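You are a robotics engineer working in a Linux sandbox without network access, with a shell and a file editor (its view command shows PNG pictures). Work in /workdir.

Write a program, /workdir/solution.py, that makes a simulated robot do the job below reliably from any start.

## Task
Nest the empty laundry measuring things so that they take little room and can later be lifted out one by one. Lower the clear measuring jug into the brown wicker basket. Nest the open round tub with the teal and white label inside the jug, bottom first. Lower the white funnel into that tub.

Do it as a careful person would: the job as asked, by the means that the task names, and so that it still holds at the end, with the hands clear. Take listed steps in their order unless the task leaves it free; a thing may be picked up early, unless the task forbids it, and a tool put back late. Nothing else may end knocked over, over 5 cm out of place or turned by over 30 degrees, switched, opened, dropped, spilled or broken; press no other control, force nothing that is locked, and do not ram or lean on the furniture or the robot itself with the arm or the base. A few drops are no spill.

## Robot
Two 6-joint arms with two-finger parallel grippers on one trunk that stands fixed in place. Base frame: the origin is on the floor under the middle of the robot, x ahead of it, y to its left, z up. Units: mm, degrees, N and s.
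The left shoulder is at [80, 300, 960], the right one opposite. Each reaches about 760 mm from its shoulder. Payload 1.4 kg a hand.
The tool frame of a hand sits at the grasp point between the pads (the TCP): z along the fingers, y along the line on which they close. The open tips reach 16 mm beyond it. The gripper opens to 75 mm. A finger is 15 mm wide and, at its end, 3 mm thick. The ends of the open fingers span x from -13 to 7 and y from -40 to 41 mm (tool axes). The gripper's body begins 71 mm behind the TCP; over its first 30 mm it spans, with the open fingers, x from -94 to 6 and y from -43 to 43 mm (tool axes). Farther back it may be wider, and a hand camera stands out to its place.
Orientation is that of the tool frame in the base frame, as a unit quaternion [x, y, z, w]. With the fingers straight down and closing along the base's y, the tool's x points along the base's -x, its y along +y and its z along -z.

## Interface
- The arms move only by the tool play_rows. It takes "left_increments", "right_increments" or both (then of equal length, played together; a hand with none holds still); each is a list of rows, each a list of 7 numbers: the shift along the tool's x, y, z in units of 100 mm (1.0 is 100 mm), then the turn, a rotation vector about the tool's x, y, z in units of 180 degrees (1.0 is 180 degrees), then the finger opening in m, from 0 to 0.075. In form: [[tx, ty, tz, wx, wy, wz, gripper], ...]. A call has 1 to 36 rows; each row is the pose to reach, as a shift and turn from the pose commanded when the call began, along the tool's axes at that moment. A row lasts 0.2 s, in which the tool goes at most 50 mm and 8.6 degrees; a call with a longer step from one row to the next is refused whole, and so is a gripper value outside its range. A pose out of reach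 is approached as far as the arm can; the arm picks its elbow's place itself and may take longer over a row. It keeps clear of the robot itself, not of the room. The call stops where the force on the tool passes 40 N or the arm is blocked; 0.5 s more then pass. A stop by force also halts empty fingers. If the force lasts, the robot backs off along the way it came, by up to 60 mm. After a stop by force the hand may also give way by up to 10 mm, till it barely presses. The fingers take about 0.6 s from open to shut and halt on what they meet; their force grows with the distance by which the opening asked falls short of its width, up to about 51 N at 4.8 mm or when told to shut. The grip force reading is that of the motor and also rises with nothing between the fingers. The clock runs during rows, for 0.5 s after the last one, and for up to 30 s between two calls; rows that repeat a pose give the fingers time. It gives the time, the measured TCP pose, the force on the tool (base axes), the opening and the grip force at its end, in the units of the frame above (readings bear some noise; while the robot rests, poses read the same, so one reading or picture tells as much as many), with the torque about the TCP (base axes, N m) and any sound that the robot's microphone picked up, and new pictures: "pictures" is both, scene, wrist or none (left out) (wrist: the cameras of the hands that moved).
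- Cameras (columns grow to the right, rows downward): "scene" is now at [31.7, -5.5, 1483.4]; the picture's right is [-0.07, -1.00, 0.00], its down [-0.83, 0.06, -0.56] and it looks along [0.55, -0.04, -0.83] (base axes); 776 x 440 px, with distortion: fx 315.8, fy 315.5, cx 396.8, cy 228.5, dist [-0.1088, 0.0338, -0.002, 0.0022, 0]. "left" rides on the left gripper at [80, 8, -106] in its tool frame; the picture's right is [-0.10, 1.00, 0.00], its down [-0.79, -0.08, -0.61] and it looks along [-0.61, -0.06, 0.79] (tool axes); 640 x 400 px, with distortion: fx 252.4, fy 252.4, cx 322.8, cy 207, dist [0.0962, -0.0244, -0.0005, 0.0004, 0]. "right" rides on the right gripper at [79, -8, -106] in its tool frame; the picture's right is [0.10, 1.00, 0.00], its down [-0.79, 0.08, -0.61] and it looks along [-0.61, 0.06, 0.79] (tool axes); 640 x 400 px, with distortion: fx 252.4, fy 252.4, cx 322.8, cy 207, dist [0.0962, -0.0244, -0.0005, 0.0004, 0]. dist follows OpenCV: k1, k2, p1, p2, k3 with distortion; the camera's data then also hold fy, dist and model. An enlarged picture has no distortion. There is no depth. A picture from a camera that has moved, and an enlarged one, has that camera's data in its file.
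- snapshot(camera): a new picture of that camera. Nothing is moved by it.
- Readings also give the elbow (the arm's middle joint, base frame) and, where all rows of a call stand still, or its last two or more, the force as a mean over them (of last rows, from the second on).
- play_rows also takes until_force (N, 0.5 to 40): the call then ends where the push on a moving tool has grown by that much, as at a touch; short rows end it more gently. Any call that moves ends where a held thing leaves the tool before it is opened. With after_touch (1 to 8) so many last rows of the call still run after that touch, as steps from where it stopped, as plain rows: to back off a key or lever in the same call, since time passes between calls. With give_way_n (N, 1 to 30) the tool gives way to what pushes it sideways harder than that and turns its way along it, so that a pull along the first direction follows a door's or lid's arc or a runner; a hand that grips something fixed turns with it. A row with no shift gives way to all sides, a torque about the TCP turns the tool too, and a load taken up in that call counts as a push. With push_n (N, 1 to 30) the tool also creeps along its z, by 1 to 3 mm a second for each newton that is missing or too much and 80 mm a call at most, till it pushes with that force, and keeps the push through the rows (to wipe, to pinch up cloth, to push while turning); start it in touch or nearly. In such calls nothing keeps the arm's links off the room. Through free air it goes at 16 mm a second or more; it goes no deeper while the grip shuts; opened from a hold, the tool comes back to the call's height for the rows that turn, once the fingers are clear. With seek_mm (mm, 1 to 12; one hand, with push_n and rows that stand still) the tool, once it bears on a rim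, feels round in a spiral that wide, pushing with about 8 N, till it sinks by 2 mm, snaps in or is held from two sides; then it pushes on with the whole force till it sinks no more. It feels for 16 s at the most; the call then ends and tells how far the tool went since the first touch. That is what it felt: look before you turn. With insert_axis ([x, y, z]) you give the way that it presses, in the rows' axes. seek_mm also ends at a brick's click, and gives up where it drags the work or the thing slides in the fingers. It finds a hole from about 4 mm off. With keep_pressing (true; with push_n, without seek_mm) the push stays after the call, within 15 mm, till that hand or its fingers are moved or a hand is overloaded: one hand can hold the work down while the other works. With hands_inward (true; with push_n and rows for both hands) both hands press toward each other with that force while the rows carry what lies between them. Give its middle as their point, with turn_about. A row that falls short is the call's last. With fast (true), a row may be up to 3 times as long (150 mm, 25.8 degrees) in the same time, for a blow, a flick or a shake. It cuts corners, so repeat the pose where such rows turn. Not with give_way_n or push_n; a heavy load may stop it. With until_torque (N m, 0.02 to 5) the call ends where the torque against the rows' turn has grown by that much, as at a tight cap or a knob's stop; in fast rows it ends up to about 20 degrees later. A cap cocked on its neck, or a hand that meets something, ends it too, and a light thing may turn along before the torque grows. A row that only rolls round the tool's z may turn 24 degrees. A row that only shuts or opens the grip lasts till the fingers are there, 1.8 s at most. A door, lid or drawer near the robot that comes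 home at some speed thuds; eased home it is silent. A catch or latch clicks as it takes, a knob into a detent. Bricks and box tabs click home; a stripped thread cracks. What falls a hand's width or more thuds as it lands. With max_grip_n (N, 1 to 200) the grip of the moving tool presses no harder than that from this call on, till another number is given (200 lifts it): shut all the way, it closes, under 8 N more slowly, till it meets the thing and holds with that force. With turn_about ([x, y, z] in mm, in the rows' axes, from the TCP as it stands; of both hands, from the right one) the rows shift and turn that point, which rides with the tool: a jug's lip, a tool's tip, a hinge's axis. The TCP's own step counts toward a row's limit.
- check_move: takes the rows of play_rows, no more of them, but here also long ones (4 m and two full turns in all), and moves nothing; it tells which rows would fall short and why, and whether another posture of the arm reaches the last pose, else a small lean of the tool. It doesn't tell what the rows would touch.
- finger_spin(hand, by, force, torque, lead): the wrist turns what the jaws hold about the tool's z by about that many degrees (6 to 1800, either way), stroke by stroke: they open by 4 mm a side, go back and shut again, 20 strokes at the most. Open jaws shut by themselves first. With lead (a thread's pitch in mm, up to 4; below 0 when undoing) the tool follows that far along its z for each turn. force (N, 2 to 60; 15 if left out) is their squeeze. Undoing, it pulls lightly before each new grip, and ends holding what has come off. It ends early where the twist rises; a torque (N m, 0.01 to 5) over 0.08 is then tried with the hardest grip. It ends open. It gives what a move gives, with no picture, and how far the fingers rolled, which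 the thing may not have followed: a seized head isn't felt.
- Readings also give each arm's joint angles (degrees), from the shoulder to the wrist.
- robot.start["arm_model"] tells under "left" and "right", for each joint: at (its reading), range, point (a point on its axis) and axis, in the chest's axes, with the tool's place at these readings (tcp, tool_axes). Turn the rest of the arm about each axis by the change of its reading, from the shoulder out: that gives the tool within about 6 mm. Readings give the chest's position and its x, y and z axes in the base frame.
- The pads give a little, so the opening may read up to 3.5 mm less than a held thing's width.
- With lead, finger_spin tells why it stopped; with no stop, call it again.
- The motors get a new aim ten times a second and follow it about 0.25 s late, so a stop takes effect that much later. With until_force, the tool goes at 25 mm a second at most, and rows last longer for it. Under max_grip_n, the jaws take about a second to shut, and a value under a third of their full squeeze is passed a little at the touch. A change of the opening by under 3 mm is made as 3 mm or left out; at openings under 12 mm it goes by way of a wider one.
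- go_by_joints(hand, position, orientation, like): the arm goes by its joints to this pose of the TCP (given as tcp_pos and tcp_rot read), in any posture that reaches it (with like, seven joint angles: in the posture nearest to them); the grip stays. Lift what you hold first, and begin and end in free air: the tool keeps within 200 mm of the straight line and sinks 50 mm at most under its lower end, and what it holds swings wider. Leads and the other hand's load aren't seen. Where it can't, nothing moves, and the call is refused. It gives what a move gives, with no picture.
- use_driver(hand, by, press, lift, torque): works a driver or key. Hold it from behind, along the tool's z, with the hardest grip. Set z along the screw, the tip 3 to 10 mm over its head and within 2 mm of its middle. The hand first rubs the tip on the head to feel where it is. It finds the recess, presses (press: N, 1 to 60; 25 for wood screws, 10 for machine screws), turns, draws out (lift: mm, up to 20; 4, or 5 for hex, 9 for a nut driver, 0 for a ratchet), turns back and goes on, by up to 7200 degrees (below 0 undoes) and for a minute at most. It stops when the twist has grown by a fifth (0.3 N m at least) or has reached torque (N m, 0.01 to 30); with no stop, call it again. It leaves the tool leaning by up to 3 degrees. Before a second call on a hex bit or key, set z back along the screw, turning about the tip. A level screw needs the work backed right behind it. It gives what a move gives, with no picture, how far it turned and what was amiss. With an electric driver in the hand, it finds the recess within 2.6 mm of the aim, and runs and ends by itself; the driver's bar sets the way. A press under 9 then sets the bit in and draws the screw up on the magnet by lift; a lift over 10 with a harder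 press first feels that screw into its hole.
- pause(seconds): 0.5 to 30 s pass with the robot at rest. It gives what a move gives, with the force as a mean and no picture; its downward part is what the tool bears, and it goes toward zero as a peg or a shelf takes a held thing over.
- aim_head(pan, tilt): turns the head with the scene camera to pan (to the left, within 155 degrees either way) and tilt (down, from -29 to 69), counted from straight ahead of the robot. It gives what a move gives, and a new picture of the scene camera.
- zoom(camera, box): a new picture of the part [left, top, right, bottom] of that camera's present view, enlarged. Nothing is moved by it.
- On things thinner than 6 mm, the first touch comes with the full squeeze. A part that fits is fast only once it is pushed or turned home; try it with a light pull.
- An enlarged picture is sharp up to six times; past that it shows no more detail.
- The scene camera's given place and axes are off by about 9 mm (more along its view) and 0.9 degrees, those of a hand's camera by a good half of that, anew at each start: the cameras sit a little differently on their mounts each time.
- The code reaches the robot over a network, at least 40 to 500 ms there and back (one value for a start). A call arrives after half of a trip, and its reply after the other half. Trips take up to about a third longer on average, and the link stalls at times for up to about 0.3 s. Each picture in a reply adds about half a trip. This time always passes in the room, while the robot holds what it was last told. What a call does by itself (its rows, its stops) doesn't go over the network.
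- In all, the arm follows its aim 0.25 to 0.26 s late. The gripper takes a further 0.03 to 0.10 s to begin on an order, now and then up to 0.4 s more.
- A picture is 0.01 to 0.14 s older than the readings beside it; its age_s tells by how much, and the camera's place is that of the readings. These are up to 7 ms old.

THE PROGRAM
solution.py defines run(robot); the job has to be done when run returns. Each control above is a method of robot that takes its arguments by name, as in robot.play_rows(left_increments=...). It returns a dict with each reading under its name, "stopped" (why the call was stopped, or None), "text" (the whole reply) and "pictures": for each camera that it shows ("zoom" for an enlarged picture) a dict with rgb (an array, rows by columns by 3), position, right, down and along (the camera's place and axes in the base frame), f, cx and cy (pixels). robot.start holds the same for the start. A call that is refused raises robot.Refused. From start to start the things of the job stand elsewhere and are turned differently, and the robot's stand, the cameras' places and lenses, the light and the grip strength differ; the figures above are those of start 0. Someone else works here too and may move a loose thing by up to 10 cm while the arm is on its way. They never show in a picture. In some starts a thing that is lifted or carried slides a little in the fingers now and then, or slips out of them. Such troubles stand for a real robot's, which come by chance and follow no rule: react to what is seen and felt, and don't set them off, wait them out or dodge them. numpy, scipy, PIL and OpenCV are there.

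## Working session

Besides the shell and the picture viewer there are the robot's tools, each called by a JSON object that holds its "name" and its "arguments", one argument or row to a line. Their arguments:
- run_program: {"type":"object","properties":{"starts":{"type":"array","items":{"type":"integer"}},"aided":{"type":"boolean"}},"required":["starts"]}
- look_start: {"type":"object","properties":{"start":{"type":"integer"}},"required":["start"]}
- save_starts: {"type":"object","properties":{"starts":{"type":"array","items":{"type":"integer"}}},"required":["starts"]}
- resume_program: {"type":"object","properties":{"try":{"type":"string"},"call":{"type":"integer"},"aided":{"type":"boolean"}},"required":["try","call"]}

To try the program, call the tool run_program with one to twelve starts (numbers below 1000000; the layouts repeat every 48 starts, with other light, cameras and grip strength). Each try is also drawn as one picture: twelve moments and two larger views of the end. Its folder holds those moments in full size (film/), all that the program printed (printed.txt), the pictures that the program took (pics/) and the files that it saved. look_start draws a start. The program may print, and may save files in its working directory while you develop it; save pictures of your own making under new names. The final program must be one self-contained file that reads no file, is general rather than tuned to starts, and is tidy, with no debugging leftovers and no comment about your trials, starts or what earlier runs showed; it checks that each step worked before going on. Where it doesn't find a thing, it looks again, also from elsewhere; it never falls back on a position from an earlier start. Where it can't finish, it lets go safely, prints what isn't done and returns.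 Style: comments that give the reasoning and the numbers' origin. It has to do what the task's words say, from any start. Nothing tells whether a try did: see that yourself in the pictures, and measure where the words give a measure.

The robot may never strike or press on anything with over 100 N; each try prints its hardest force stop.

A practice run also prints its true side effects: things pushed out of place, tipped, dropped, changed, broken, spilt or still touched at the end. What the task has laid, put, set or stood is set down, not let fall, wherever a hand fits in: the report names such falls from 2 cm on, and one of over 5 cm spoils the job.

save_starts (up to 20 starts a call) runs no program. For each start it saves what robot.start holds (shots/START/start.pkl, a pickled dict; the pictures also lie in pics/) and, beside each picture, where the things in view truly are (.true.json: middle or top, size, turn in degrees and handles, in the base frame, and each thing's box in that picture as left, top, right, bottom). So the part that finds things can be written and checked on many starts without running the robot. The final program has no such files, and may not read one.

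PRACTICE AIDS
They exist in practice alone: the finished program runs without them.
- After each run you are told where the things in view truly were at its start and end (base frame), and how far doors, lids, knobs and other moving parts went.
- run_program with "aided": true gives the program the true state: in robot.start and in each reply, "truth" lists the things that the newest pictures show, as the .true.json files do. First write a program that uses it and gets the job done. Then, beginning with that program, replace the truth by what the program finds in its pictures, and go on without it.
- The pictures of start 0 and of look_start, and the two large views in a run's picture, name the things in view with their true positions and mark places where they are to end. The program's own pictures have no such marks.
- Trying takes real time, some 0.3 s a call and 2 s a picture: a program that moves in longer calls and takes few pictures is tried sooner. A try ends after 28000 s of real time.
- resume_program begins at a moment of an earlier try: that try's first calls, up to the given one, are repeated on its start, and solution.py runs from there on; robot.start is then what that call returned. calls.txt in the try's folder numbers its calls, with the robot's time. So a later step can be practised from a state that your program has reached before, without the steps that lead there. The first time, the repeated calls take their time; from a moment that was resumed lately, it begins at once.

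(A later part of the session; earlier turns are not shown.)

```bash
cd /workdir && cat dev/p0_head.py dev/p1_vision.py dev/p2_things.py
```

```text
"""Nest the measuring jug in the wicker basket, the tub in the jug and the funnel in the tub.

The head camera is first calibrated against the counter's own pattern. The things are then
found by laying their outlines on the edges in its pictures. Each thing is moved by a plan
that is checked for reach and room beforehand, is looked at again before the fingers go down
on it and before it is lowered, and is lowered by feel. Units are mm, degrees and N.
"""
import copy

import cv2
import numpy as np
from scipy.optimize import least_squares
from scipy.spatial.transform import Rotation

COUNTER = 750.0  # height of the counter's top


# ---------------------------------------------------------------- geometry
# These helpers also take whole arrays of angles and poses, so that thousands of plans can
# be weighed at once.

UP = np.array([0.0, 0.0, 1.0])


def level(degrees):
    """The level unit vector at this bearing."""
    a = np.radians(degrees)
    return np.stack([np.cos(a), np.sin(a), np.zeros_like(a)], -1)


def bearing(v):
    return np.degrees(np.arctan2(v[..., 1], v[..., 0]))


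def across(v):
    """The level length of a vector."""
    return np.hypot(v[..., 0], v[..., 1])


def times(amount, vector):
    return np.asarray(amount, float)[..., None] * vector


def wrap(degrees):
    return (degrees + 180) % 360 - 180


def turn(vector):
    """The rotation matrix of a rotation vector in degrees."""
    v = np.asarray(vector, float)
    return Rotation.from_rotvec(v.reshape(-1, 3), degrees=True).as_matrix().reshape(v.shape + (3,))


def turn_vector(matrix):
    return Rotation.from_matrix(matrix).as_rotvec(degrees=True)


def rotated(matrix, points):
    return np.einsum("...ij,...j->...i", matrix, points)


class Pose:
    """A place and a turn. A thing's own frame has its origin in the middle of its foot, z up
    its axis and x toward its handle or tab (the basket's along its length)."""

    def __init__(self, p, R):
        self.p, self.R = np.array(p, float), np.array(R, float)

    @staticmethod
    def upright(p, yaw):
        return Pose(p, turn(times(yaw, UP)))

    def __call__(self, points):
        return rotated(self.R, points) + self.p

    def __mul__(self, other):
        return Pose(self(other.p), self.R @ other.R)

    def inverse(self):
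        back = self.R.swapaxes(-1, -2)
        return Pose(-rotated(back, self.p), back)

    def shifted(self, shift):
        return Pose(self.p + shift, self.R)

    def at_height(self, z):
        return self.shifted(times(z - self.p[..., 2], UP))

    def turned(self, vector, about):
        R = turn(vector)
        return Pose(about + rotated(R, self.p - about), R @ self.R)

    @property
    def tilt(self):
        return np.degrees(np.arccos(np.clip(self.R[..., 2, 2], -1, 1)))

    @property
    def yaw(self):
        return bearing(self.R[..., 0])


# ---------------------------------------------------------------- pictures

class Picture:
    """A camera's picture, with the camera's geometry and the picture's edges."""

    def __init__(self, data):
        self.eye = np.array(data["position"], float)
        self.axes = np.array([data["right"], data["down"], data["along"]], float)
        self.focal = np.array([data["f"], data.get("fy", data["f"])])
        self.centre = np.array([data["cx"], data["cy"]])
        self.dist = data.get("dist", np.zeros(5))
        self.rgb = data["rgb"].astype(np.float32)
        self.height, self.width = self.rgb.shape[:2]
        # Logarithms make contrast independent of the light; the two colour differences
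        # ignore shadows and carry the jug's faint green.
        r, g, b = np.log(self.rgb + 8).transpose(2, 0, 1)
        self.layers = [(r + g + b) / 3, r - g, g - b]
        self.faint, self.fields = 0.001, {}
        self.clear = np.zeros((self.height, self.width), np.uint8)  # where nothing is known to be in the way
        self.clear[2:-2, 2:-2] = 1

    def remounted(self, error):
        """This picture with its camera shifted and turned along and round the camera's own axes."""
        other = copy.copy(self)
        other.eye, other.axes = self.eye + error[:3] @ self.axes, turn(error[3:]) @ self.axes
        return other

    def showing(self, layers, faint):
        """This picture with other layers to take its edges from, in which steps of less than
        faint count as grain."""
        other = copy.copy(self)
        other.layers, other.faint, other.fields = layers, faint, {}
        return other

    def project(self, points):
        v = (points - self.eye) @ self.axes.T
        depth = np.maximum(v[..., 2], 1.0)
        x, y = v[..., 0] / depth, v[..., 1] / depth
        k1, k2, p1, p2 = self.dist[:4]
        rr = np.minimum(x * x + y * y, 3.0)  # the lens model folds back far outside the picture
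        gain = 1 + k1 * rr + k2 * rr * rr
        bent = [x * gain + 2 * p1 * x * y + p2 * (rr + 2 * x * x),
                y * gain + 2 * p2 * x * y + p1 * (rr + 2 * y * y)]
        return np.stack(bent, -1) * self.focal + self.centre

    def scale(self, point):
        """Pixels to a millimetre at this point."""
        return self.focal[0] / max((point - self.eye) @ self.axes[2], 1.0)

    def holds(self, pixels):
        return self.sample(self.clear, pixels) > 0

    def area(self, points, margin):
        """The convex area that these points cover in the picture, widened by margin in mm."""
        ring = margin * level(np.arange(0, 360, 30.0)) @ self.axes
        corners = self.project((points[:, None] + ring).reshape(-1, 3)).clip(-5000, 5000)
        return cv2.fillConvexPoly(np.zeros_like(self.clear), cv2.convexHull(corners.astype(np.int32)), 1)

    def within(self, area):
        """This picture with only that area counted as in sight."""
        other = copy.copy(self)
        other.clear = self.clear & area
        return other

    def behind(self, points, margin):
        """This picture with something convex in the way."""
        return self.within(1 - self.area(points, margin))

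    def sample(self, image, pixels):
        at = np.rint(pixels).astype(int)
        return image[at[..., 1].clip(0, self.height - 1), at[..., 0].clip(0, self.width - 1)]

    def edges(self, blur):
        """Each pixel's edge normal as a complex number of twice its angle, so that steps and
        lines of either sign count alike. Its size nears 1 once the contrast is well over
        the grain: the faint jug then weighs as much as a tile joint."""
        blur = 2 ** (np.round(2 * np.log2(max(blur, 1.0))) / 2)
        if blur not in self.fields:
            doubled, energy = 0, 0
            for layer in self.layers:
                soft = cv2.GaussianBlur(layer, (0, 0), blur)
                slope = cv2.Sobel(soft, -1, 1, 0) + 1j * cv2.Sobel(soft, -1, 0, 1)
                slope /= np.percentile(np.abs(slope[::3, ::3]), 20) + 0.4 * self.faint / blur
                doubled, energy = doubled + slope ** 2, energy + np.abs(slope) ** 2
            # A second blur fills the middle of a thin line, where the slope is nil.
            real, imaginary, energy = (cv2.GaussianBlur(part, (0, 0), 0.8 * blur) for part in (doubled.real, doubled.imag, energy))
            self.fields[blur] = (real + 1j * imaginary) / (energy + GRAIN), np.sqrt(energy)
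        return self.fields[blur]


GRAIN = 60.0


# ---------------------------------------------------------------- outlines
# An outline is an array of short strokes [stroke, end, xyz] in the thing's own frame, as
# seen from an eye given in that frame.

def strokes(path, spacing=4.0):
    path = np.asarray(path, float)
    run = np.r_[0, np.cumsum(np.linalg.norm(np.diff(path, axis=0), axis=1))]
    at = np.linspace(0, run[-1], max(2, int(run[-1] / spacing) + 1))
    points = np.stack([np.interp(at, run, path[:, k]) for k in range(3)], -1)
    return np.stack([points[:-1], points[1:]], 1)


def arc(radius, z, start=0.0, end=360.0, spacing=4.0):
    return strokes(radius * level(np.linspace(start, end, 90)) + z * UP, spacing)


def facing(eye, low, high):
    """The bearings between which a cone through two (radius, z) circles faces the eye."""
    slope = (high[0] - low[0]) / (high[1] - low[1])
    cosine = (low[0] + slope * (eye[2] - low[1])) / max(np.hypot(*eye[:2]), 1e-6)
    half = np.degrees(np.arccos(np.clip(cosine, -1, 1)))
    return bearing(eye) - half, bearing(eye) + half


def flanks(eye, low, high, spacing=4.0):
    """The two straight sides of such a cone's silhouette."""
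    return np.concatenate([strokes([r * level(a) + z * UP for r, z in (low, high)], spacing)
                           for a in facing(eye, low, high)])


def match(picture, outline, poses, blur):
    """How well the outline lies along the picture's edges at each pose: 0 by chance, 1 at best."""
    field = picture.edges(blur * picture.scale(poses[len(poses) // 2].p))[0]
    scores = []
    for pose in poses:
        ends = picture.project(pose(outline(pose.inverse()(picture.eye))))
        scores.append(agreement(picture, field, ends))
    return np.array(scores)


def alignment(picture, field, ends):
    """For strokes given by their ends in the picture: how well an edge runs along each, and
    whether it is in sight."""
    middle, way = ends.mean(-2), (ends[..., 1, :] - ends[..., 0, :]) @ [1, 1j]
    return -(picture.sample(field, middle) * np.conj(way / (np.abs(way) + 1e-9)) ** 2).real, picture.holds(middle)


def agreement(picture, field, ends):
    along, shown = alignment(picture, field, ends)
    return (along * shown).sum(-1) / np.maximum(shown.sum(-1), 0.6 * shown.shape[-1])


def sweep(picture, outline, pose, shifts, blur):
    """The match of one outline at many shifts that are too small to change its look."""
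    field = picture.edges(blur * picture.scale(pose.p))[0]
    ends = pose(outline(pose.inverse()(picture.eye)))
    return agreement(picture, field, picture.project(ends + shifts[:, None, None]))


def fit(picture, outline, prior, about, spread, start=None, reach=4.0):
    """Pull an outline onto the picture's edges. spread is how far the prior may be off:
    x, y, z in mm, then turns round these axes through the point `about`, in degrees.
    Returns the pose and its match."""
    spread = np.maximum(np.array(spread, float), 1e-3)
    start = start or prior
    pivot = prior.inverse()(about)
    x = np.r_[start(pivot) - about, Rotation.from_matrix(start.R @ prior.R.T).as_rotvec(degrees=True)]

    def posed(x):
        return prior.turned(x[3:], about).shifted(x[:3])

    scale = picture.scale(about)
    taps = np.linspace(-2.5, 2.5, 21)
    for width in np.geomspace(reach * scale, max(0.6 * scale, 1.0), 12):
        field, strength = picture.edges(min(width / 2.5, 0.8 * scale))
        own = outline(posed(x).inverse()(picture.eye))
        ends = picture.project(posed(x)(own))
        middle, way = ends.mean(1), (ends[:, 1] - ends[:, 0]) @ [1, 1j]
        way /= np.abs(way) + 1e-9
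        normal = np.stack([-way.imag, way.real], -1)
        # Each stroke looks to both sides for edges that run its way, and is drawn to their
        # mean; one that finds none, being hidden or faint, pulls only weakly.
        across = middle[:, None] + (taps * width)[:, None] * normal[:, None]
        along = -(picture.sample(field, across) * np.conj(way[:, None]) ** 2).real
        crest = picture.sample(strength, across)
        vote = along.clip(0) ** 4 * crest / (crest.max(1, keepdims=True) + 1e-9) * np.exp(-taps ** 2 / 2)
        total = vote.sum(1)
        offset = vote @ (taps * width) / (total + 1e-9)
        weight = total / (total + 1.0) * picture.holds(middle) / width ** 2
        slopes = np.stack([((picture.project(posed(x + step)(own.mean(1))) - picture.project(posed(x)(own.mean(1))))
                            * normal).sum(-1) * 10 for step in 0.1 * np.eye(6)], -1)
        weight *= 0.5  # neighbouring strokes err together
        x = x + np.linalg.solve((slopes.T * weight) @ slopes + np.diag(spread ** -2),
                                (slopes.T * weight) @ offset * 1.3 - x / spread ** 2)
    return posed(x), match(picture, outline, [posed(x)], 0.7)[0]


# ---------------------------------------------------------------- the things
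# Their shapes were measured in enlarged pictures. A circle is given as (radius, height).

def cone(eye, low, high, spacing=4.0):
    """The silhouette of an opaque cone's sides and of its low end."""
    ends = (0, 360) if eye[2] < low[1] else facing(eye, low, high)
    return np.concatenate([flanks(eye, low, high, spacing), arc(*low, *ends, spacing)])


def jug_body(eye):
    return np.concatenate([cone(eye, (49.5, 4), (59, 144)), arc(59, 144, -150, 150)])


def jug_marks(eye):
    """The edges of the strap handle and the spout's lip; the jug is clear, so all of it shows."""
    a = np.linspace(-45, 45, 30)
    lip = times(59 + 13 * np.exp(-(a / 20) ** 2), level(180 + a)) + 144 * UP
    strap = ((60, 131), (86, 131), (94, 127), (99, 118), (99, 48))
    return np.concatenate([strokes(lip, 3)] + [strokes([(r, y, z) for r, z in strap], 3) for y in (-10, 10)])


def tub_body(eye):
    low, high = (46.5, 3), (51.5, 124)
    near = facing(eye, low, high)
    stripe = arc(51, 109, *near)  # the lower edge of the teal line
    return np.concatenate([cone(eye, low, high), stripe, arc(*high, *((0, 360) if eye[2] > 124 else near))])


def funnel_body(eye):
    mouth, lip, neck, tip = (37.5, 0), (37, 6.5), (8, 51), (6, 85)
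    parts = [cone(eye, lip, neck, 3), flanks(eye, neck, tip, 2), arc(*mouth, *facing(eye, mouth, (37.5, 6)), 3)]
    return np.concatenate(parts + [arc(4.5, 85, spacing=2)] * int(eye[2] > 85))


def funnel_marks(eye):
    """The tab's edge, as far as the cone leaves it in sight."""
    edge = strokes([(x, y, 2) for x, y in ((37, -11), (47, -11), (51, -9), (52.5, -5), (52.5, 5), (51, 9), (47, 11), (37, 11))], 2)
    way = eye - edge[:, 0]
    sight = edge[:, :1] + times(np.arange(4, 70, 4.0), (way / np.linalg.norm(way, axis=1, keepdims=True))[:, None])
    hidden = across(sight) < np.interp(sight[..., 2], [0, 6.5, 51, 85], [37, 37, 8, 6], left=0, right=0)
    return edge[~hidden.any(1)]


class Kind:
    """A round thing. Its body looks the same however it is turned; its marks show the turn."""

    def __init__(self, name, radius, height, body=None, marks=None):
        self.name, self.radius, self.height, self.body, self.marks = name, radius, height, body, marks

    def outline(self, eye):
        return np.concatenate([self.body(eye), self.marks(eye)]) if self.marks else self.body(eye)


JUG = Kind("jug", 59.5, 145, jug_body, jug_marks)
TUB = Kind("tub", 52, 125, tub_body)
FUNNEL = Kind("funnel", 45, 85, funnel_body, funnel_marks)

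# The basket is 360 x 250 mm at its rope rim and tapers to 310 x 200 mm inside. Its wall is
# taken as 14 mm to either side of a rounded rectangle.
BASKET = Kind("basket", 220, 130)
BASKET_HALF, BASKET_CORNER, BASKET_WALL, BASKET_FLOOR = np.array([169, 114]), 30, 14, 7
BASKET_ROPE = strokes([np.sign(level(a // 90 * 90 + 45)) * [140, 85, 0] + 33 * level(a) + 121 * UP
                       for a in np.arange(0, 361, 10.0) + 5], 10)
```

```bash
cd /workdir && cat dev/p2b_calib.py dev/p2c_find.py dev/p3_arm.py
```

```text
# ---------------------------------------------------------------- the head camera's mount

def mount_error(pictures):
    """How the head camera truly sits on its mount, from pictures at several turns of the head.
    Laid flat on the counter, all of them must show its pattern in the same places."""
    pixel = 3.0
    corner = np.array([450.0, -800.0, COUNTER + 2])  # the 2 mm allow for the cloths on it

    def on_counter(cells):
        return corner + pixel * np.concatenate([cells, 0 * cells[..., :1]], -1)

    def flat(picture):
        at = picture.project(on_counter(np.stack(np.meshgrid(np.arange(350), np.arange(434)), -1))).astype(np.float32)
        grey = cv2.remap(picture.layers[0], at[..., 0], at[..., 1], cv2.INTER_CUBIC)
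        detail = cv2.GaussianBlur(grey, (0, 0), 1) - cv2.GaussianBlur(grey, (0, 0), 8)
        return np.clip(128 + 300 * detail, 0, 255).astype(np.uint8), picture.holds(at).astype(np.uint8)

    *others, main = pictures
    view, shown = flat(main)
    marks = cv2.goodFeaturesToTrack(view, 400, 0.03, 9, mask=shown, blockSize=7)
    pairs = []
    for picture in others:
        other = flat(picture)[0]
        there, found, _ = cv2.calcOpticalFlowPyrLK(view, other, marks, None, maxLevel=2)
        back = cv2.calcOpticalFlowPyrLK(other, view, there, None, maxLevel=2)[0]
        sure = (found & (np.linalg.norm(back - marks, axis=2) < 0.3) & picture.holds(picture.project(on_counter(there))))[:, 0] > 0
        pairs.append((on_counter(marks[sure, 0]), picture, on_counter(there[sure, 0])))

    def corrected(points, picture, error):
        true = picture.remounted(error)
        rays = (points - picture.eye) @ picture.axes.T @ true.axes
        return (true.eye + rays * (corner[2] - true.eye[2]) / rays[:, 2:])[:, :2]

    def misfit(error):
        # The last terms hold the error near its stated size, about 9 mm and 0.9 degrees.
        return np.concatenate([(corrected(here, main, error) - corrected(there, picture, error)).ravel()
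                               for here, picture, there in pairs] + [error / [10, 10, 15, 1.2, 1.2, 1.2]])

    # Marks on things that stand above the counter don't fit, and are given little weight.
    rough = least_squares(misfit, np.zeros(6), loss="soft_l1", f_scale=0.5).x
    return least_squares(misfit, rough, loss="cauchy", f_scale=0.7).x


# ---------------------------------------------------------------- finding things in a picture

def lattice(half_x, half_y, step):
    xs, ys = (np.arange(-(half // step), half // step + 1) * step for half in (half_x, half_y))
    return np.stack(np.meshgrid(xs, ys, [0.0]), -1).reshape(-1, 3)


def likely_places(picture, kind, middle, half_x, half_y):
    """(match, place) of an upright thing's body, the best in each 100 mm square of a region."""
    shifts, found = lattice(50, 50, 4), []
    for square in middle + lattice(half_x, half_y, 100):
        if picture.holds(picture.project(square)):
            scores = sweep(picture, kind.body, Pose.upright(square, bearing(square)), shifts, 1.6)
            found.append((scores.max(), square + shifts[scores.argmax()]))
    return found


def turned_to_fit(picture, kind, pose, span=180):
    """The pose, turned about its own axis so that the handle or tab lies where it shows."""
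    if not kind.marks:
        return pose
    poses = [pose * Pose.upright(np.zeros(3), angle) for angle in np.arange(-span, span, 3.0)]
    field = picture.edges(0.8 * picture.scale(pose.p))[0]

    def evidence(candidate):
        along, shown = alignment(picture, field, picture.project(candidate(kind.marks(candidate.inverse()(picture.eye)))))
        # Marks that should show and don't count against a turn; hidden ones say nothing.
        return ((along - 0.15) * shown).sum()

    return max(poses, key=evidence)


def settled(picture, kind, pose, slack):
    """The pose and match of a thing that stands within slack of this pose."""
    shifts = lattice(slack, slack, 2 if slack < 30 else 3)
    pose = pose.shifted(shifts[sweep(picture, kind.body, pose, shifts, 1.2).argmax()])
    pose = turned_to_fit(picture, kind, fit(picture, kind.body, pose, pose.p, [10, 10, 0, 0, 0, 0], reach=3)[0])
    return fit(picture, kind.outline, pose, pose.p, [10, 10, 0, 0, 0, 5], reach=2)


def basket_in(picture, middle, half_x, half_y):
    """The basket's pose and match. Along the far side and both ends, its rim must be wicker
    coloured and what lies just beyond must not."""
    brown = picture.layers[1] + picture.layers[2]
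    # The logarithm of red over blue is about 0.8 for wicker, and under 0.35 for tiles and cloth.
    wicker = np.clip((brown - 0.35) / 0.25, 0, 1)
    best = Pose.upright(middle, 0), 0
    for step, shifts, angles in ((12, lattice(half_x, half_y, 12), np.arange(0, 180, 6.0)),
                                 (4, lattice(16, 16, 4), np.arange(-6, 7, 1.5)), (1.5, lattice(5, 5, 1), np.arange(-1.5, 2, 0.5))):
        soft = cv2.GaussianBlur(wicker, (0, 0), 0.5 * step * picture.scale(middle))
        start, best = best[0], (None, -1)
        for angle in angles:
            pose = Pose.upright(start.p, start.yaw + angle)
            ends = pose(BASKET_ROPE)
            points, sight = ends.mean(1), ends.mean(1) - picture.eye
            outward = np.cross(ends[:, 1] - ends[:, 0], -sight)
            outward /= np.linalg.norm(outward, axis=1, keepdims=True)
            skyline = outward[:, 2] > -0.25
            # The rope is 7 mm in radius; it is sampled on both sides of its edge.
            inner, outer = (picture.project((points + (7 + side * (step + 1.5)) * outward)[skyline] + shifts[:, None]) for side in (-1, 1))
            shown = picture.holds(outer) & picture.holds(inner)
            contrast = (picture.sample(soft, inner) - picture.sample(soft, outer)) * shown
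            scores = contrast.sum(1) / np.maximum(shown.sum(1), 0.6 * shown.shape[1])
            if scores.max() > best[1]:
                best = pose.shifted(shifts[scores.argmax()]), scores.max()
    return best


def into_basket(picture, basket):
    """The picture without what the basket's near wall hides."""
    rope = basket(BASKET_ROPE[:, 0] * [0.96, 0.94, 1])
    return picture.within(picture.area(np.r_[rope, rope + 200 * level(bearing(basket.p - picture.eye))], 0))


def haze(picture, basket):
    """The picture as it shows the clear jug in the basket. Wicker, lit or shaded, has a fixed
    share of blue to red; the jug adds grey, and so blue beyond that share."""
    floor = picture.project(basket(lattice(140, 90, 3) + BASKET_FLOOR * UP))
    red, _, blue = picture.sample(picture.rgb, floor[picture.holds(floor)]).T + 1
    share = np.percentile(blue / red, 30)
    grey = ((picture.rgb[..., 2] - share * picture.rgb[..., 0]) / np.median(red)).astype(np.float32)
    # Opening takes out the bright gaps of the weave, and leaves the jug's silhouette.
    size = int(6 * picture.scale(basket.p)) | 1
    solid = cv2.morphologyEx(cv2.GaussianBlur(grey, (0, 0), 1), cv2.MORPH_OPEN, np.ones((size, size)))
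    return picture.showing([grey.clip(None, 0.28), 1.5 * solid.clip(None, 0.28)], 0.07)


def in_hand(picture, kind, expected, tool):
    """The pose and match of a held thing. The hand is some millimetres off its readings, and
    the thing may have swung between the pads."""
    shifts = lattice(21, 21, 3)
    tries = []
    for angle in range(-30, 31, 6):
        pose = expected.turned(angle * tool.R[:, 1], tool.p)
        scores = sweep(picture, kind.body, pose, shifts, 1.6)
        tries.append((scores.max() - 0.003 * abs(angle), pose, shifts[scores.argmax()]))
    _, prior, shift = max(tries, key=lambda one: one[0])
    pose = fit(picture, kind.body, prior, tool.p, [10, 10, SZ, 6, 6, 0], prior.shifted(shift))[0]
    turned = turned_to_fit(picture, kind, pose, 30)
    return fit(picture, kind.outline, prior * (pose.inverse() * turned), tool.p, [10, 10, SZ, 6, 6, 6], turned, reach=2)
SZ=5


# ---------------------------------------------------------------- the arms

ROOTS = {"left": np.array([60.0, 300.0, 960.0]), "right": np.array([60.0, -300.0, 960.0])}  # on the first joints


class Setback(Exception):
    """A step did not work out; the job goes on from a fresh look at the counter."""


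class Arm:
    """The joints are soft and sticky, so the tool rests some millimetres off its command.
    Every move is therefore counted from where the tool has been read to be."""

    def __init__(self, robot, hand):
        self.robot, self.hand, self.root = robot, hand, ROOTS[hand]
        self.opening = 75
        self.read(robot.start)

    def read(self, reply):
        def reading(name):
            return np.array(reply[f"{self.hand}_{name}"], float)
        self.pose = Pose(reading("tcp_pos"), Rotation.from_quat(reading("tcp_rot")).as_matrix())
        self.elbow, self.gap, self.support = reading("elbow"), reading("opening"), reading("force")[2]
        self.stopped = reply["stopped"]

    def play(self, rows):
        self.read(self.robot.play_rows(**{f"{self.hand}_increments": rows}))

    def move(self, target, opening=None):
        """Go straight to a pose, easing in and out, at up to 45 mm and 8 degrees a row."""
        self.opening = self.opening if opening is None else opening
        step = self.pose.inverse() * target
        shift, twist = step.p, turn_vector(step.R)
        count = int(1.5 * max(np.linalg.norm(shift) / 45, np.linalg.norm(twist) / 8)) + 2
        t = np.arange(1, count + 1) / count
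        self.play([[*(part * shift / 100).tolist(), *(part * twist / 180).tolist(), self.opening / 1000]
                   for part in t * t * (3 - 2 * t)])

    def settle(self, target, opening=None, within=3.0):
        """Go to a pose and make up for what friction has kept back."""
        for _ in range(3):
            self.move(target, opening)
            if self.stopped or np.linalg.norm(target.p - self.pose.p) < within:
                break

    def set_fingers(self, opening):
        self.opening = opening
        self.play([[0, 0, 0, 0, 0, 0, opening / 1000]] * 2)

    def feel_down(self, target):
        """Sink to a pose in steps of 8 mm, and stop where something bears the hand: the tool
        stalls and the force rises, by about 0.85 N for each millimetre that is kept back.
        Returns how far above the pose the tool has ended."""
        free, stalls = [], 0
        while self.pose.p[2] > target.p[2] + 2 and not self.stopped:
            before = self.pose.p[2]
            self.move(target.at_height(max(before - 8, target.p[2] - 1)))
            if before - self.pose.p[2] > 3:
                free, stalls = free + [self.support], 0
                continue
            stalls += 1
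            # Friction alone reads as up to 3 N on the way down.
            if self.support > (np.median(free) if free else 3) + 6 or stalls > 5:
                self.move(self.pose.shifted(7 * UP))  # takes the push off, and no more
                break
        return self.pose.p[2] - target.p[2]

    def hiding(self, picture):
        """The picture with this arm in the way: the fingers, the camera and its stalk, the
        gripper's body, the wrist and the forearm."""
        parts = [(finger_points(self.gap), 4), (BULK[:1, :3], 22), (BULK[:3, :3], 9),
                 (np.array([(x, y, -85) for x in (-85, -3) for y in (-35, 35)] + [(-44, 0, -240)]), 25)]
        for points, margin in parts:
            picture = picture.behind(self.pose(points), margin)
        return picture.behind(np.array([self.pose([-44, 0, -220]), self.elbow]), 55)

    def park(self):
        """Fold the arm out to its side, where it hides nothing from the head camera."""
        heading = np.sign(self.root[1]) * 50
        self.move(Pose(self.root + 160 * level(heading), aimed(heading, 10)), 20)
```

```bash
cd /workdir && cat dev/p4_plan.py dev/stub.py dev/p6_job.py
```

```text
# ---------------------------------------------------------------- planning

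def aimed(heading, pitch):
    """The tool's axes with the fingers closing level, square to the heading, and leaning
    toward it by pitch from straight down. Leaning is what gives these arms their reach."""
    return turn(times(heading, UP)) @ turn(times(-pitch, [0, 1, 0])) @ np.diag([-1.0, 1.0, -1.0])


def reach(root, tool):
    """How far a tool pose lies inside the arm's reach. The lengths are those of the arm model:
    the wrist's centre is fixed to the tool and lies in the arm's upright plane; from there it
    is 74 mm to the fifth joint, 252.3 to the elbow and 264 to the shoulder."""
    wrist = tool([-43.5, 0, -166.6]) - root
    fingers = tool.R[..., 2]
    way = (fingers * level(bearing(wrist))).sum(-1) + 1j * fingers[..., 2]
    span = across(wrist) - 20 + 1j * wrist[..., 2] - 74 * way / np.abs(way)
    cosine = (np.abs(span) ** 2 + 252.3 ** 2 - 264 ** 2) / (2 * 252.3 * np.abs(span))
    fifth = wrap(np.degrees(np.angle(span / way) - np.arccos(cosine.clip(-1, 1))) - 13.7)
    # The fifth joint ends at 88 degrees either way; a degree of it is about 4 mm at the tool.
    return np.minimum(516.3 - np.abs(span), 4 * (88 - np.abs(fifth)))


def finger_points(opening):
    """The fingers' outer edges in the tool's frame. Each is a plate with a straight edge at
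    x = 7 and a slanted one, and a rib that thickens from the 3 mm of its tip."""
    slanted = ((16, -8), (8, -14), (0, -20), (-10, -28), (-20, -37), (-30, -48), (-40, -60), (-55, -90))
    return np.array([(x, side * (opening / 2 + thick), z) for z, edge in slanted for side in (-1, 1)
                     for x, thick in ((7, 3 + 0.3 * (16 - z)), (edge, 3))])


# The hand's camera, its stalk and the gripper's body, as balls: x, y, z, radius.
BULK = np.array([(80, 0, -113, 20), (50, 0, -113, 12), (20, 0, -113, 12), (-44, 0, -120, 50)])


def least(values):
    return values.min(-1, keepdims=True)


def bulk_room(tool, distance):
    return least(distance(tool(BULK[:, :3])) - BULK[:, 3])


def room(tool, opening, distance):
    """The least distance of the whole hand from something."""
    return np.minimum(least(distance(tool(finger_points(opening)))), bulk_room(tool, distance))


def inside_basket(basket, points):
    """How far points lie inside the middle of the basket's wall, seen from above."""
    beyond = np.abs(basket.inverse()(points)[..., :2]) - BASKET_HALF + BASKET_CORNER
    return BASKET_CORNER - across(beyond.clip(0)) - beyond.max(-1).clip(None, 0)


def from_things(basket, cups):
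    """The distance of points from the counter, the basket's wall and upright round things,
    each given as (pose, radius, height)."""
    def distance(points):
        z = points[..., 2]
        wall = np.maximum(np.abs(inside_basket(basket, points)) - BASKET_WALL, z - COUNTER - BASKET.height)
        return np.min([z - COUNTER, wall] + [np.maximum(across(points - pose.p) - radius, z - pose.p[2] - height)
                                             for pose, radius, height in cups], axis=0)
    return distance


def best_plan(weigh, *ranges):
    """Choose a plan's free numbers from their ranges. weigh gives a cost and a list of
    (margin, margin wanted). The ranges are sampled at random, then ever closer round the best
    samples. Returns the numbers and the plan's least margin."""
    low, high = np.array(ranges, float).T
    chance = np.random.default_rng(0)
    samples = chance.uniform(low, high, (6000, len(low)))
    for spread in (0.1, 0.05, 0.02, 0.01, 0):
        cost, margins = weigh(*samples.T[..., None])
        for margin, wanted in margins:
            cost = cost + 10 * (1 - margin / wanted).clip(0) ** 2
        order = np.argsort(cost[:, 0])[:40]
        best = samples[order[0]], min(margin[order[0], 0] for margin, _ in margins)
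        scatter = spread * (high - low) * chance.normal(size=(40, 40, len(low)))
        scatter[0] = 0
        samples = (samples[order] + scatter).reshape(-1, len(low)).clip(low, high)
    return best


def heading_of(tool):
    return bearing(tool.R[..., 1]) - 90


class Move:
    """The ways to take a thing and to put it where it belongs. `grip` and `end` turn free
    numbers into a tool pose, a cost and margins. A swing is the angle from the arm's own
    bearing to the hand's heading. `held` is the thing's pose in the tool's frame."""

    def __init__(self, root, poses):
        self.root, self.poses = root, poses
        self.thing = poses[self.kind]
        self.others = from_things(poses[BASKET], [(pose, kind.radius + 3, kind.height) for kind, pose in poses.items()
                                                  if kind not in (BASKET, self.kind)])

    def plan_grip(self):
        """The grip from which the thing can also be put down well, the height at which the
        tool is to carry it, and the least margin."""
        def weigh(*numbers):
            grip, cost, margins = self.grip(*numbers[:3])
            end, end_cost, end_margins = self.weighed_end(grip.inverse() * self.thing, *numbers[3:])
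            lifted = grip.at_height(self.carry_height(grip, self.thing))
            return cost + end_cost + (numbers[0] / 60) ** 2, margins + end_margins + [
                (reach(self.root, grip), 25), (reach(self.root, lifted), 25),
                (room(grip, self.opening, self.others), 12)]

        numbers, margin = best_plan(weigh, *self.grips, *self.ends)
        return self.grip(*numbers[:3])[0], margin

    def plan_end(self, held):
        numbers, margin = best_plan(lambda *numbers: self.weighed_end(held, *numbers)[1:], *self.ends)
        return self.end(held, *numbers)[0], margin

    def weighed_end(self, held, *numbers):
        end, cost, margins = self.end(held, *numbers)
        hover = end.at_height(self.carry_height(end, end * held))
        return end, cost + (numbers[0] / 60) ** 2, margins + [(reach(self.root, end), 25), (reach(self.root, hover), 25)]

    def carry_height(self, tool, thing):
        """The tool's height at which the thing's foot passes 20 mm over the highest rim."""
        droop = self.kind.radius * np.sin(np.radians(thing.tilt))
        return tool.p[..., 2] - thing.p[..., 2] + droop + self.highest_rim + 20

    def standing(self, held, spot, swing):
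        """The held thing upright at spot, turned so as to give the hand this swing."""
        return Pose.upright(spot, bearing(spot - self.root) + swing - heading_of(held.inverse()))


class CupMove(Move):
    """The jug and the tub are too wide for the gripper, so they are pinched by the wall."""
    grips = (-60, 60), (-1, 1), (15, 60)  # swing, left or right, pitch
    opening = 44

    def pinch(self, swing, side, pitch):
        """The fingers close along a radius and can only lean along the rim, so they take it
        on the left or the right. The hand is rolled by the wall's slope, which leaves the
        cup hanging upright."""
        heading = bearing(self.thing.p - self.root) + swing
        side = np.where(side < 0, -1, 1)
        point = self.thing.p + times(side * (self.kind.radius - 1), level(heading + 90)) + self.pinch_height * UP
        return Pose(point, turn(times(-side * self.slope, level(heading))) @ aimed(heading, pitch))


class JugMove(CupMove):
    kind, into, hand = JUG, BASKET, "right"
    release, ease, overshoot = 30, 0, 15
    pinch_height, slope = 136, 4.0
    highest_rim = COUNTER + BASKET.height
    ends = (-50, 50), (-100, 100), (-45, 45)  # swing, place along and across the basket

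    def grip(self, swing, side, pitch):
        tool = self.pinch(swing, side, pitch)
        # The handle takes up the first 25 degrees of the rim either way, fingers included,
        # and the spout the last 42. A degree is a millimetre there.
        angle = np.abs(wrap(bearing(tool.p - self.thing.p) - self.thing.yaw))
        return tool, ((pitch - 28) / 25) ** 2, [(angle - 25, 25), (138 - angle, 20)]

    def end(self, held, swing, along, aside):
        basket = self.poses[BASKET]
        spot = basket(np.stack([along, aside, 0 * along + BASKET_FLOOR], -1))
        jug = self.standing(held, spot, swing)
        tool = jug * held.inverse()
        footprint = np.r_[JUG.radius * level(np.arange(0, 360, 30.0)), [(102, -12, 0), (102, 12, 0)]]
        free = least(inside_basket(basket, jug(footprint))) - BASKET_WALL
        # Both arms have to work here later, and do so best within 500 mm of their roots.
        far = sum(((across(spot - root) - 500).clip(0) / 50) ** 2 for root in ROOTS.values())
        return tool, far + (along / 120) ** 2, [(free, 25), (room(tool, self.opening, self.others), 12)]


class TubMove(CupMove):
    kind, into, hand = TUB, JUG, "left"
    release, ease, overshoot = 12, 4, 0
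    pinch_height, slope = 124, 2.7
    highest_rim = COUNTER + BASKET_FLOOR + JUG.height
    ends = ((-50, 50),)  # swing

    def grip(self, swing, side, pitch):
        # Taken on its left, the tub hangs between the hand and the head camera.
        return self.pinch(swing, side, pitch), ((pitch - 28) / 25) ** 2 + 2 * (side < 0), []

    def end(self, held, swing):
        tub = self.standing(held, self.poses[JUG].p + (4 + 14) * UP, swing)  # the jug's foot is 4 mm thick
        tool = tub * held.inverse()
        return tool, 0, [(room(tool, 12, from_things(self.poses[BASKET], [])), 12)]


class FunnelMove(Move):
    """The funnel stands on its mouth and is taken by the spout. With its tab it is 91 mm long,
    and the tub narrows from 100 to 88 mm: level, it would wedge half way down. It goes in
    tipped by 22 degrees toward the tab, which shortens it to 85 mm, and ends loose on the floor."""
    kind, into, hand = FUNNEL, TUB, "right"
    release, ease, overshoot = 26, 0, 10
    opening = 60
    highest_rim = TubMove.highest_rim
    grips = (-70, 70), (-1, 1), (15, 62)  # swing, unused, pitch
    ends = (-60, 60), (-15, 15), (0, 45)  # swing, tip across the tab, height over the tub's floor

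    def grip(self, swing, _, pitch):
        heading = bearing(self.thing.p - self.root) + swing
        # The pads are wider behind the TCP, so the spout is taken 3 mm behind it.
        point = self.thing.p + 3 * level(heading) + 75 * UP
        return Pose(point, aimed(heading, pitch)), ((pitch - 35) / 40) ** 2, []

    def end(self, held, swing, aside, height):
        tub, jug = self.poses[TUB], self.poses[JUG]
        tip = turn(np.stack([aside, 0 * aside + 22, 0 * aside], -1))
        # The middle of mouth and tab goes on the tub's axis; the tipped tab hangs 17 mm under it.
        middle = self.standing(held, tub.p + times(2 + 17 + height, UP), swing)
        tool = middle * Pose(rotated(tip, [-7, 0, 0]), tip) * held.inverse()
        # A point of the fingers is free if it is within a rim or above it.
        fingers = tool(finger_points(18))
        mouths = [(least(np.maximum(kind.radius - 2 - across(fingers - pose.p), fingers[..., 2] - pose.p[2] - kind.height)), 3)
                  for pose, kind in ((tub, TUB), (jug, JUG))]
        return tool, (height / 15) ** 2 + (aside / 15) ** 2, mouths + [(bulk_room(tool, self.others), 10)]


import pickle
LOG=open('log.txt','w')
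def note(*a): print(*a,file=LOG,flush=True)
NAME={JUG:'measuring jug',TUB:'empty stain powder tub',FUNNEL:'funnel',BASKET:'wicker basket'}
_play=Arm.play
def play(self,rows):
    _play(self,rows)
    print(self.hand[0],len(rows),self.pose.p.round(1),'Fz',self.support,'gap',self.gap,self.stopped,file=MOVES,flush=True)
MOVES=open('moves.txt','w'); Arm.play=play
class Eyes:
    def __init__(s,robot,arms): s.r=robot; s.arms=list(arms); s.truth={}; s.n=0
    def save(s,tag,rep,**more):
        for t in rep.get('truth') or []: s.truth[t['name']]=t
        s.n+=1; arms={a.hand:dict(p=a.pose.p,R=a.pose.R,elbow=a.elbow,gap=a.gap) for a in s.arms}
        pickle.dump({'rep':rep,'arms':arms,'truth':dict(s.truth),**{k:(v.p,v.R) for k,v in more.items()}},open(f'{s.n:03d}_{tag}.pkl','wb')); return rep
    def calibrate(s):
        for a,b in ((-35,40),(35,40),(0,20),(0,55)): s.pic=Picture(s.save('head',s.r.aim_head(pan=a,tilt=b))['pictures']['scene'])
    def zoom(s,tag,P,half,**more):
        u,v=s.pic.project(P); h=half*s.pic.scale(P)
        return s.save(tag,s.r.zoom(camera='scene',box=[int(max(0,u-h)),int(max(0,v-h)),int(min(776,u+h)),int(min(440,v+h))]),**more)
    def true(s,k,like=None):
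        t=s.truth[NAME[k]]; R=turn(t['yaw']*UP)
        if like is not None and t['tilt']>2: R=turn(wrap(t['yaw']-like.yaw)*UP)@like.R
        return Pose(np.array(t['centre'])-R@[{JUG:15,FUNNEL:7.5}.get(k,0),0,k.height/2],R)
    def say(s,tag,ks): note('   ',tag,*[f"{k.name}{np.array(t['centre']).astype(int)} y{t['yaw']:.0f} t{t['tilt']} z{t['foot_top_z'][0]:.0f}" for k in ks for t in [s.truth[NAME[k]]]])
    def survey(s,poses):
        if not poses:
            for i,b in enumerate(([150,140,450,310],[370,140,670,310])): s.save(f'tile{i}',s.r.zoom(camera='scene',box=b))
        s.zoom('z_basket',s.true(BASKET).p+80*UP,165); s.say('survey',NAME)
        return {k:s.true(k) for k in NAME}
    def check(s,k,pose,arm):
        s.zoom('z_check_'+k.name,pose.p+k.height/2*UP,120,pose=pose); s.save('w_check_'+k.name,s.r.snapshot(camera=arm.hand),pose=pose)
        return s.true(k)
    def hovering(s,k,pose,into,target,arm):
        s.zoom('z_hover_'+k.name,np.r_[pose.p[:2],930],150 if k is JUG else 120,pose=pose,target=target); s.save('w_hover_'+k.name,s.r.snapshot(camera=arm.hand),pose=pose,target=target)
        s.say('hover',[k,into]); q=s.true(k,pose); note('    off',(q.p-pose.p).round(1),'tilt',round(pose.tilt),'yaw',round(wrap(q.yaw-pose.yaw)))
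        return s.true(into),q
    def debug(s,tag):
        s.save('scene_'+tag.split()[-1],s.r.snapshot(camera='scene')); s.say(tag,[JUG,TUB,FUNNEL])
    def lifted(s,arm):
        s.zoom('z_lifted',arm.pose.at_height(900).p,130); s.say('lifted',[JUG,TUB,FUNNEL])


# ---------------------------------------------------------------- the job

class Job:
    def __init__(self, robot):
        self.arms = {hand: Arm(robot, hand) for hand in ROOTS}
        self.eyes = Eyes(robot, self.arms.values())
        self.poses = {}

    def begin(self):
        for arm in self.arms.values():
            arm.move(Pose(arm.pose.p + 90 * UP, aimed(0, 15)))
            arm.park()
        self.eyes.calibrate()

    def take(self, arm, move):
        grip, margin = move.plan_grip()
        note('grip', move.kind.name, grip.p.round(), round(180 - grip.tilt), round(margin))
        over = grip.at_height(move.thing.p[2] + move.kind.height + 40)
        arm.move(grip.at_height(move.carry_height(grip, move.thing)), move.opening)
        arm.settle(over)
        seen = self.eyes.check(move.kind, move.thing, arm)
        if seen is None or np.linalg.norm(seen.p - move.thing.p) > 8:
            raise Setback(f"the {move.kind.name} is no longer where it was seen")
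        short = arm.feel_down(grip)
        note('  short', round(short, 1), (arm.pose.p - grip.p).round(1))
        if short > 5:
            raise Setback(f"the fingers met something above the {move.kind.name}")
        arm.set_fingers(0)
        note('  gap', arm.gap)
        held = arm.pose.inverse() * move.thing
        arm.settle(grip.at_height(move.carry_height(grip, move.thing)), within=5)
        self.hold(arm, move)
        return held

    def hold(self, arm, move):
        if arm.stopped or arm.gap < 1.5:
            raise Setback(f"the {move.kind.name} is not in the hand: {arm.stopped} {arm.gap}")

    def put(self, arm, move, held):
        for looks in range(4):
            end, margin = move.plan_end(held)
            hover = end.at_height(move.carry_height(end, end * held))
            miss = np.linalg.norm(((arm.pose * held).p - (hover * held).p)[:2])
            note('  end', end.p.round(), round(180 - end.tilt), round(margin), 'miss', round(miss, 1))
            if looks and miss < 9:
                break
            arm.settle(hover)
            self.hold(arm, move)
            target, thing = self.eyes.hovering(move.kind, arm.pose * held, move.into, self.poses[move.into], arm)
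            self.poses[move.into] = target
            held = arm.pose.inverse() * thing
        arm.move(end.at_height(arm.pose.p[2] - 15))
        short = arm.feel_down(end.shifted(-move.overshoot * UP)) - move.overshoot
        note('  short', round(short, 1), (arm.pose.p - end.p).round(1))
        self.hold(arm, move)
        self.eyes.debug('before release')
        if short > 45:
            raise Setback("blocked")
        inward = (arm.pose * held).p - arm.pose.p
        arm.move(arm.pose.shifted(move.ease * level(bearing(inward))), move.release)
        arm.set_fingers(move.release)
        self.poses[move.kind] = end * held

    def withdraw(self, arm):
        arm.settle(arm.pose.at_height(max(arm.pose.p[2], 975)), within=8)
        self.eyes.lifted(arm)
        arm.park()

    def transfer(self, kind_of_move):
        arm = self.arms[kind_of_move.hand]
        for attempt in range(3):
            self.poses = self.eyes.survey(self.poses)
            move = kind_of_move(arm.root, self.poses)
            try:
                self.put(arm, move, self.take(arm, move))
                self.withdraw(arm)
                return
            except Setback as why:
                note('SETBACK', why)
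                self.eyes.debug('setback')
                if 'longer' not in str(why): return 1
                arm.set_fingers(30)
                self.withdraw(arm)


def run(robot):
    job = Job(robot)
    job.begin()
    for move in (JugMove, TubMove, FunnelMove):
        if job.transfer(move): break
    job.eyes.survey(job.poses)
```

```bash
cd /workdir && cat dev/vt.py dev/t10.py dev/t12.py dev/t13.py dev/t14.py dev/lg.py dev/t8.py; ls runs; ls runs/013_start58; nproc; free -g
```

```text
import sys,glob,pickle
for f in ('p0_head','p1_vision','p2_things','p2b_calib','p2c_find','p3_arm','p4_plan'): exec(open(f'/workdir/dev/{f}.py').read())
def ld(f):
    d=pickle.load(open(f,'rb')); return d,Picture(list(d['rep']['pictures'].values())[0])
NAME={JUG:'measuring jug',TUB:'empty stain powder tub',FUNNEL:'funnel',BASKET:'wicker basket'}
KIND={k.name:k for k in NAME}
def truepose(d,k,like=None):
    t=d['truth'][NAME[k]]; R=turn(t['yaw']*UP)
    if like is not None and t['tilt']>2: R=turn(wrap(t['yaw']-like.yaw)*UP)@like.R
    P=Pose(np.array(t['centre'])-R@[{JUG:15,FUNNEL:7.5}.get(k,0),0,k.height/2],R)
    return P.at_height(t['foot_top_z'][0]) if t['tilt']==0 else P
def draw(pic,items,S=1,gamma=1,crop=None):
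    im=cv2.resize((255*(pic.rgb/255)**gamma).astype(np.uint8),None,fx=S,fy=S,interpolation=cv2.INTER_CUBIC)
    for outline,pose,col in items:
        e=pic.project(pose(outline(pose.inverse()(pic.eye)))).mean(1)*S+(S-1)/2
        for u,v in e:
            if abs(u)<5000 and abs(v)<5000: cv2.circle(im,(int(u*16),int(v*16)),14,col,-1,cv2.LINE_AA,4)
    if crop is not None:
        u,v=(pic.project(crop[0])*S).astype(int); h=int(crop[1]*pic.scale(crop[0])*S)
        im=cv2.getRectSubPix(im,(2*h,2*h),(float(u),float(v)))
    return im
def sheet(ims,cols,w,h=None,out='/tmp/m.png'):
    ims=[cv2.resize(i,(w,h or int(w*i.shape[0]/i.shape[1])),interpolation=cv2.INTER_AREA) for i in ims]
    H=max(i.shape[0] for i in ims); W=np.zeros((H*((len(ims)+cols-1)//cols),w*cols,3),np.uint8)
    for k,i in enumerate(ims): W[H*(k//cols):H*(k//cols)+i.shape[0],w*(k%cols):w*(k%cols+1)]=i
    cv2.imwrite(out,W[...,::-1])
def G(p): return sorted(glob.glob('/workdir/runs/'+p))
import os
def calibrated(run):
    """loader giving calibrated pictures of a run folder"""
    heads=[ld(f)[1] for f in G(run+'/*head.pkl')]; c=f'/workdir/runs/{run}/cal.npy'
    if not os.path.exists(c): np.save(c,mount_error(heads))
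    main=heads[-1]; true=main.remounted(np.load(c))
    def load(f):
        d,p=ld(f)
        if np.linalg.norm(p.eye-main.eye)<3: p.axes=p.axes@main.axes.T@true.axes; p.eye=true.eye
        return d,p
    return load
RUNS=[os.path.basename(r) for r in G('01[0-9]_start*') if glob.glob(r+'/*head.pkl')]
def arms(d):
    out={}
    for h,a in d['arms'].items():
        A=Arm.__new__(Arm); A.pose=Pose(a['p'],a['R']); A.elbow=a['elbow']; A.gap=a['gap']; out[h]=A
    return out
def masked(d,p):
    for A in arms(d).values(): p=A.hiding(p)
    return p
ARUNS=[r for r in RUNS if r>'011']
def shade(p,im):
    im=im.copy(); im[p.clear==0]=im[p.clear==0]*[1,.6,.6]; return im
from vt import *
import time
for r in RUNS:
    L=calibrated(r); T=[L(f) for f in G(r+'/*tile?.pkl')]; d=T[1][0]; d['truth'].update({k:v for k,v in T[0][0]['truth'].items()}); o=r[-7:]; t0=time.time()
    for k in (JUG,TUB,FUNNEL):
        P=truepose(d,k); c=sorted([x for _,p in T for x in likely_places(p,k,np.array([550,0,750.]),200,700)],key=lambda x:-x[0])
        good=[s for s,q in c if np.linalg.norm(q-P.p)<8]; bad=[(s,q) for s,q in c if np.linalg.norm(q-P.p)>25]
        near=min(NAME,key=lambda j:np.linalg.norm(truepose(d,j).p-bad[0][1]))
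        o+=f' | {k.name} {max(good+[0]):.2f}/{bad[0][0]:.2f}{near.name[0]}'
        fs=G(r+f'/*_z_{k.name}.pkl')
        if fs:
            Q,m=settled(L(fs[0])[1],k,Pose.upright(P.p+[5,4,0],bearing(P.p)),12); o+=f' {(Q.p-P.p)[:2].round(1)} y{wrap(Q.yaw-P.yaw)*(k!=TUB):.0f} {m:.2f}'
    d,p=L(G(r+'/*head.pkl')[-1]); P=truepose(T[1][0],BASKET); Q,m=basket_in(p,np.array([550,0,750.]),180,500)
    d,p=L(G(r+'/*z_basket.pkl')[0]); Q2,m2=basket_in(p,Q.p,24,24)
    print(o,f'| b {(Q.p-P.p)[:2].round()} {m:.2f} {(Q2.p-P.p)[:2].round()} y{wrap(2*(Q2.yaw-P.yaw))/2:.0f} {m2:.2f} {time.time()-t0:.0f}s')
import vt
from vt import *
for r in ARUNS:
    L=calibrated(r)
    for f in G(r+'/*z_basket.pkl')+G(r+'/*z_hover_tub.pkl')[:1]:
        d,p=L(f); J=truepose(d,JUG); B=truepose(d,BASKET); T=truepose(d,TUB)
        if J.p[2]<755 or J.p[2]>765 or (755<T.p[2]<770): continue
        p=into_basket(masked(d,p),B)
        if 'hover' in f: p=p.behind(T(np.r_[arc(48,0),arc(52,125)][:,0]),3)
        o=r[-2:]+f[-9:-4]
        for vt.MODE in ((.05,.3,1),(.08,.25,2),(.1,.2,3)):
            h=haze(p,B); g=lattice(60,110,3); P0=Pose.upright(B.at_height(757).p,J.yaw); sc=sweep(h,JUG.body,P0,g,1.2); e=np.linalg.norm(P0.p+g-J.p,axis=1)
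            Q,m=settled(h,JUG,Pose.upright(J.p+[5,4,0],J.yaw),20)
            o+=f' | {sc[e<6].max():.2f}/{sc[e>20].max():.2f} {(Q.p-J.p)[:2].round(1)} y{wrap(Q.yaw-J.yaw):.0f} {m:.2f}'
        print(o)
import vt
from vt import *
ims=[]
for r in ARUNS:
  L=calibrated(r)
  for k in (TUB,FUNNEL):
    for f in G(r+f'/*z_hover_{k.name}.pkl')[:1]:
        d,p=L(f); p=masked(d,p); E=Pose(*d['pose']); tool=arms(d)['left' if k is TUB else 'right'].pose; t=d['truth'][NAME[k]]; c=[7.5*(k is FUNNEL),0,k.height/2]
        o=f"{r[-2:]} {k.name[:3]} prior{(E(c)-t['centre']).round()} t{t['tilt']}"
        for vt.SZ in (3,6):
            Q,m=in_hand(p,k,E,tool); o+=f" | {(Q(c)-t['centre']).round(1)} t{Q.tilt:.0f} y{wrap(Q.yaw-t['yaw']):.0f} {m:.2f}"
        items=[(k.outline,Q,(255,0,0))]
        if k is FUNNEL:
            T=truepose(d,TUB); q=into_basket(p,truepose(d,BASKET)).behind(Q(np.r_[arc(38,0),arc(8,85)][:,0]),2); W,m=settled(q,TUB,T.shifted([4,3,0]),12); o+=f' tub {(W.p-T.p).round(1)} {m:.2f}'; items.append((TUB.outline,W,(0,0,255)))
        print(o); ims.append(shade(p,draw(p,items))[:,138:638])
sheet(ims[:12],4,400)
from vt import *
ims=[]
for r in ARUNS:
    for f in G(r+f'/*w_hover_funnel.pkl')[:1]:
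        d,p=ld(f); E=Pose(*d['pose']); T=Pose(*d['target'])
        ims.append(draw(p,[(FUNNEL.outline,E,(255,0,0)),(TUB.outline,T,(0,0,255))],S=2)[:560,240:1040])
sheet(ims[:6],3,560)
import sys,re
for f in sys.argv[1:]:
    print('==',f); cur='jug'
    for l in open(f+'/log.txt'):
        l=re.sub(r'\s+',' ',l.strip())
        if l.startswith('grip'): cur=l.split()[1]; print(); 
        if l.startswith(('survey','end','lifted')): continue
        if l.startswith(('before','hover','setback')):
            m=re.search(cur+r'\[.*?\] y\S+ t\d+ z\d+',l); l=l.split()[0]+' '+' '.join(m.group(0).split()[-2:])
        print(l,end=' | ')
    print()
for f in ('p0_head','p1_vision','p2_things','p4_plan'): exec(open(f+'.py').read())
import json,glob,time
NAME={JUG:'measuring jug',TUB:'empty stain powder tub',FUNNEL:'funnel',BASKET:'wicker basket'}
def layout(s):
    T={}
    for f in glob.glob(f'../shots/{s}/**/*.true.json',recursive=True):
        j=json.load(open(f)); j=j['things'] if isinstance(j,dict) and 'things' in j else j
        for t in j: T[t['name']]=t
    out={}
    for k,n in NAME.items():
        if n not in T: return None
        t=T[n]; c=np.array(t['centre']); c[2]=750
        out[k]=Pose.upright(c-{JUG:15,FUNNEL:7.5}.get(k,0)*level(t['yaw']),t['yaw'])
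    return out
def desc(root,T): 
    return f"sw{wrap(heading_of(T)-bearing(T.p-root)):4.0f} p{180-T.tilt:3.0f}"
if __name__=='__main__':
  for s in range(30):
    P=layout(s)
    if not P: continue
    o=f'{s:2d}'; t0=time.time()
    for M in (JugMove,TubMove,FunnelMove):
        r=ROOTS[M.hand]; m=M(r,P); g,mg=m.plan_grip(); held=g.inverse()*P[M.kind]; e,me=m.plan_end(held); P[M.kind]=e*held
        o+=f' | {desc(r,g)} m{mg:3.0f} -> {desc(r,e)} m{me:3.0f}'
        if M is JugMove: o+=f' {P[JUG].p[:2].round()}'
    print(o,'drop',round((P[FUNNEL]([7,0,0]))[2]-P[TUB].p[2]-19),f'{time.time()-t0:.1f}s')
002_start1
004_start3
005_start0
006_start0
007_start0
008_start0
009_start1
009_start11
009_start13
009_start18
009_start2
009_start25
009_start3
009_start4
009_start5
009_start6
009_start7
009_start9
010_start0
010_start12
010_start14
010_start17
010_start19
010_start26
010_start28
010_start8
011_start49
011_start50
012_start49
013_start51
013_start53
013_start56
013_start58
013_start66
013_start73
001_head.pkl
002_head.pkl
003_head.pkl
004_head.pkl
005_tile0.pkl
006_tile1.pkl
007_z_basket.pkl
008_z_check_jug.pkl
009_w_check_jug.pkl
010_z_hover_jug.pkl
011_w_hover_jug.pkl
012_scene_release.pkl
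013_z_lifted.pkl
014_z_basket.pkl
015_z_check_tub.pkl
016_w_check_tub.pkl
017_z_hover_tub.pkl
018_w_hover_tub.pkl
019_scene_release.pkl
020_z_lifted.pkl
021_z_basket.pkl
022_z_check_funnel.pkl
023_w_check_funnel.pkl
024_z_hover_funnel.pkl
025_w_hover_funnel.pkl
026_scene_release.pkl
027_z_lifted.pkl
028_z_basket.pkl
cal.npy
calls.txt
film
film.png
log.txt
moves.txt
pics
printed.txt
solution.py
2
               total        used        free      shared  buff/cache   available
Mem:               3           0           3           0           0           3
Swap:              0           0           0
```

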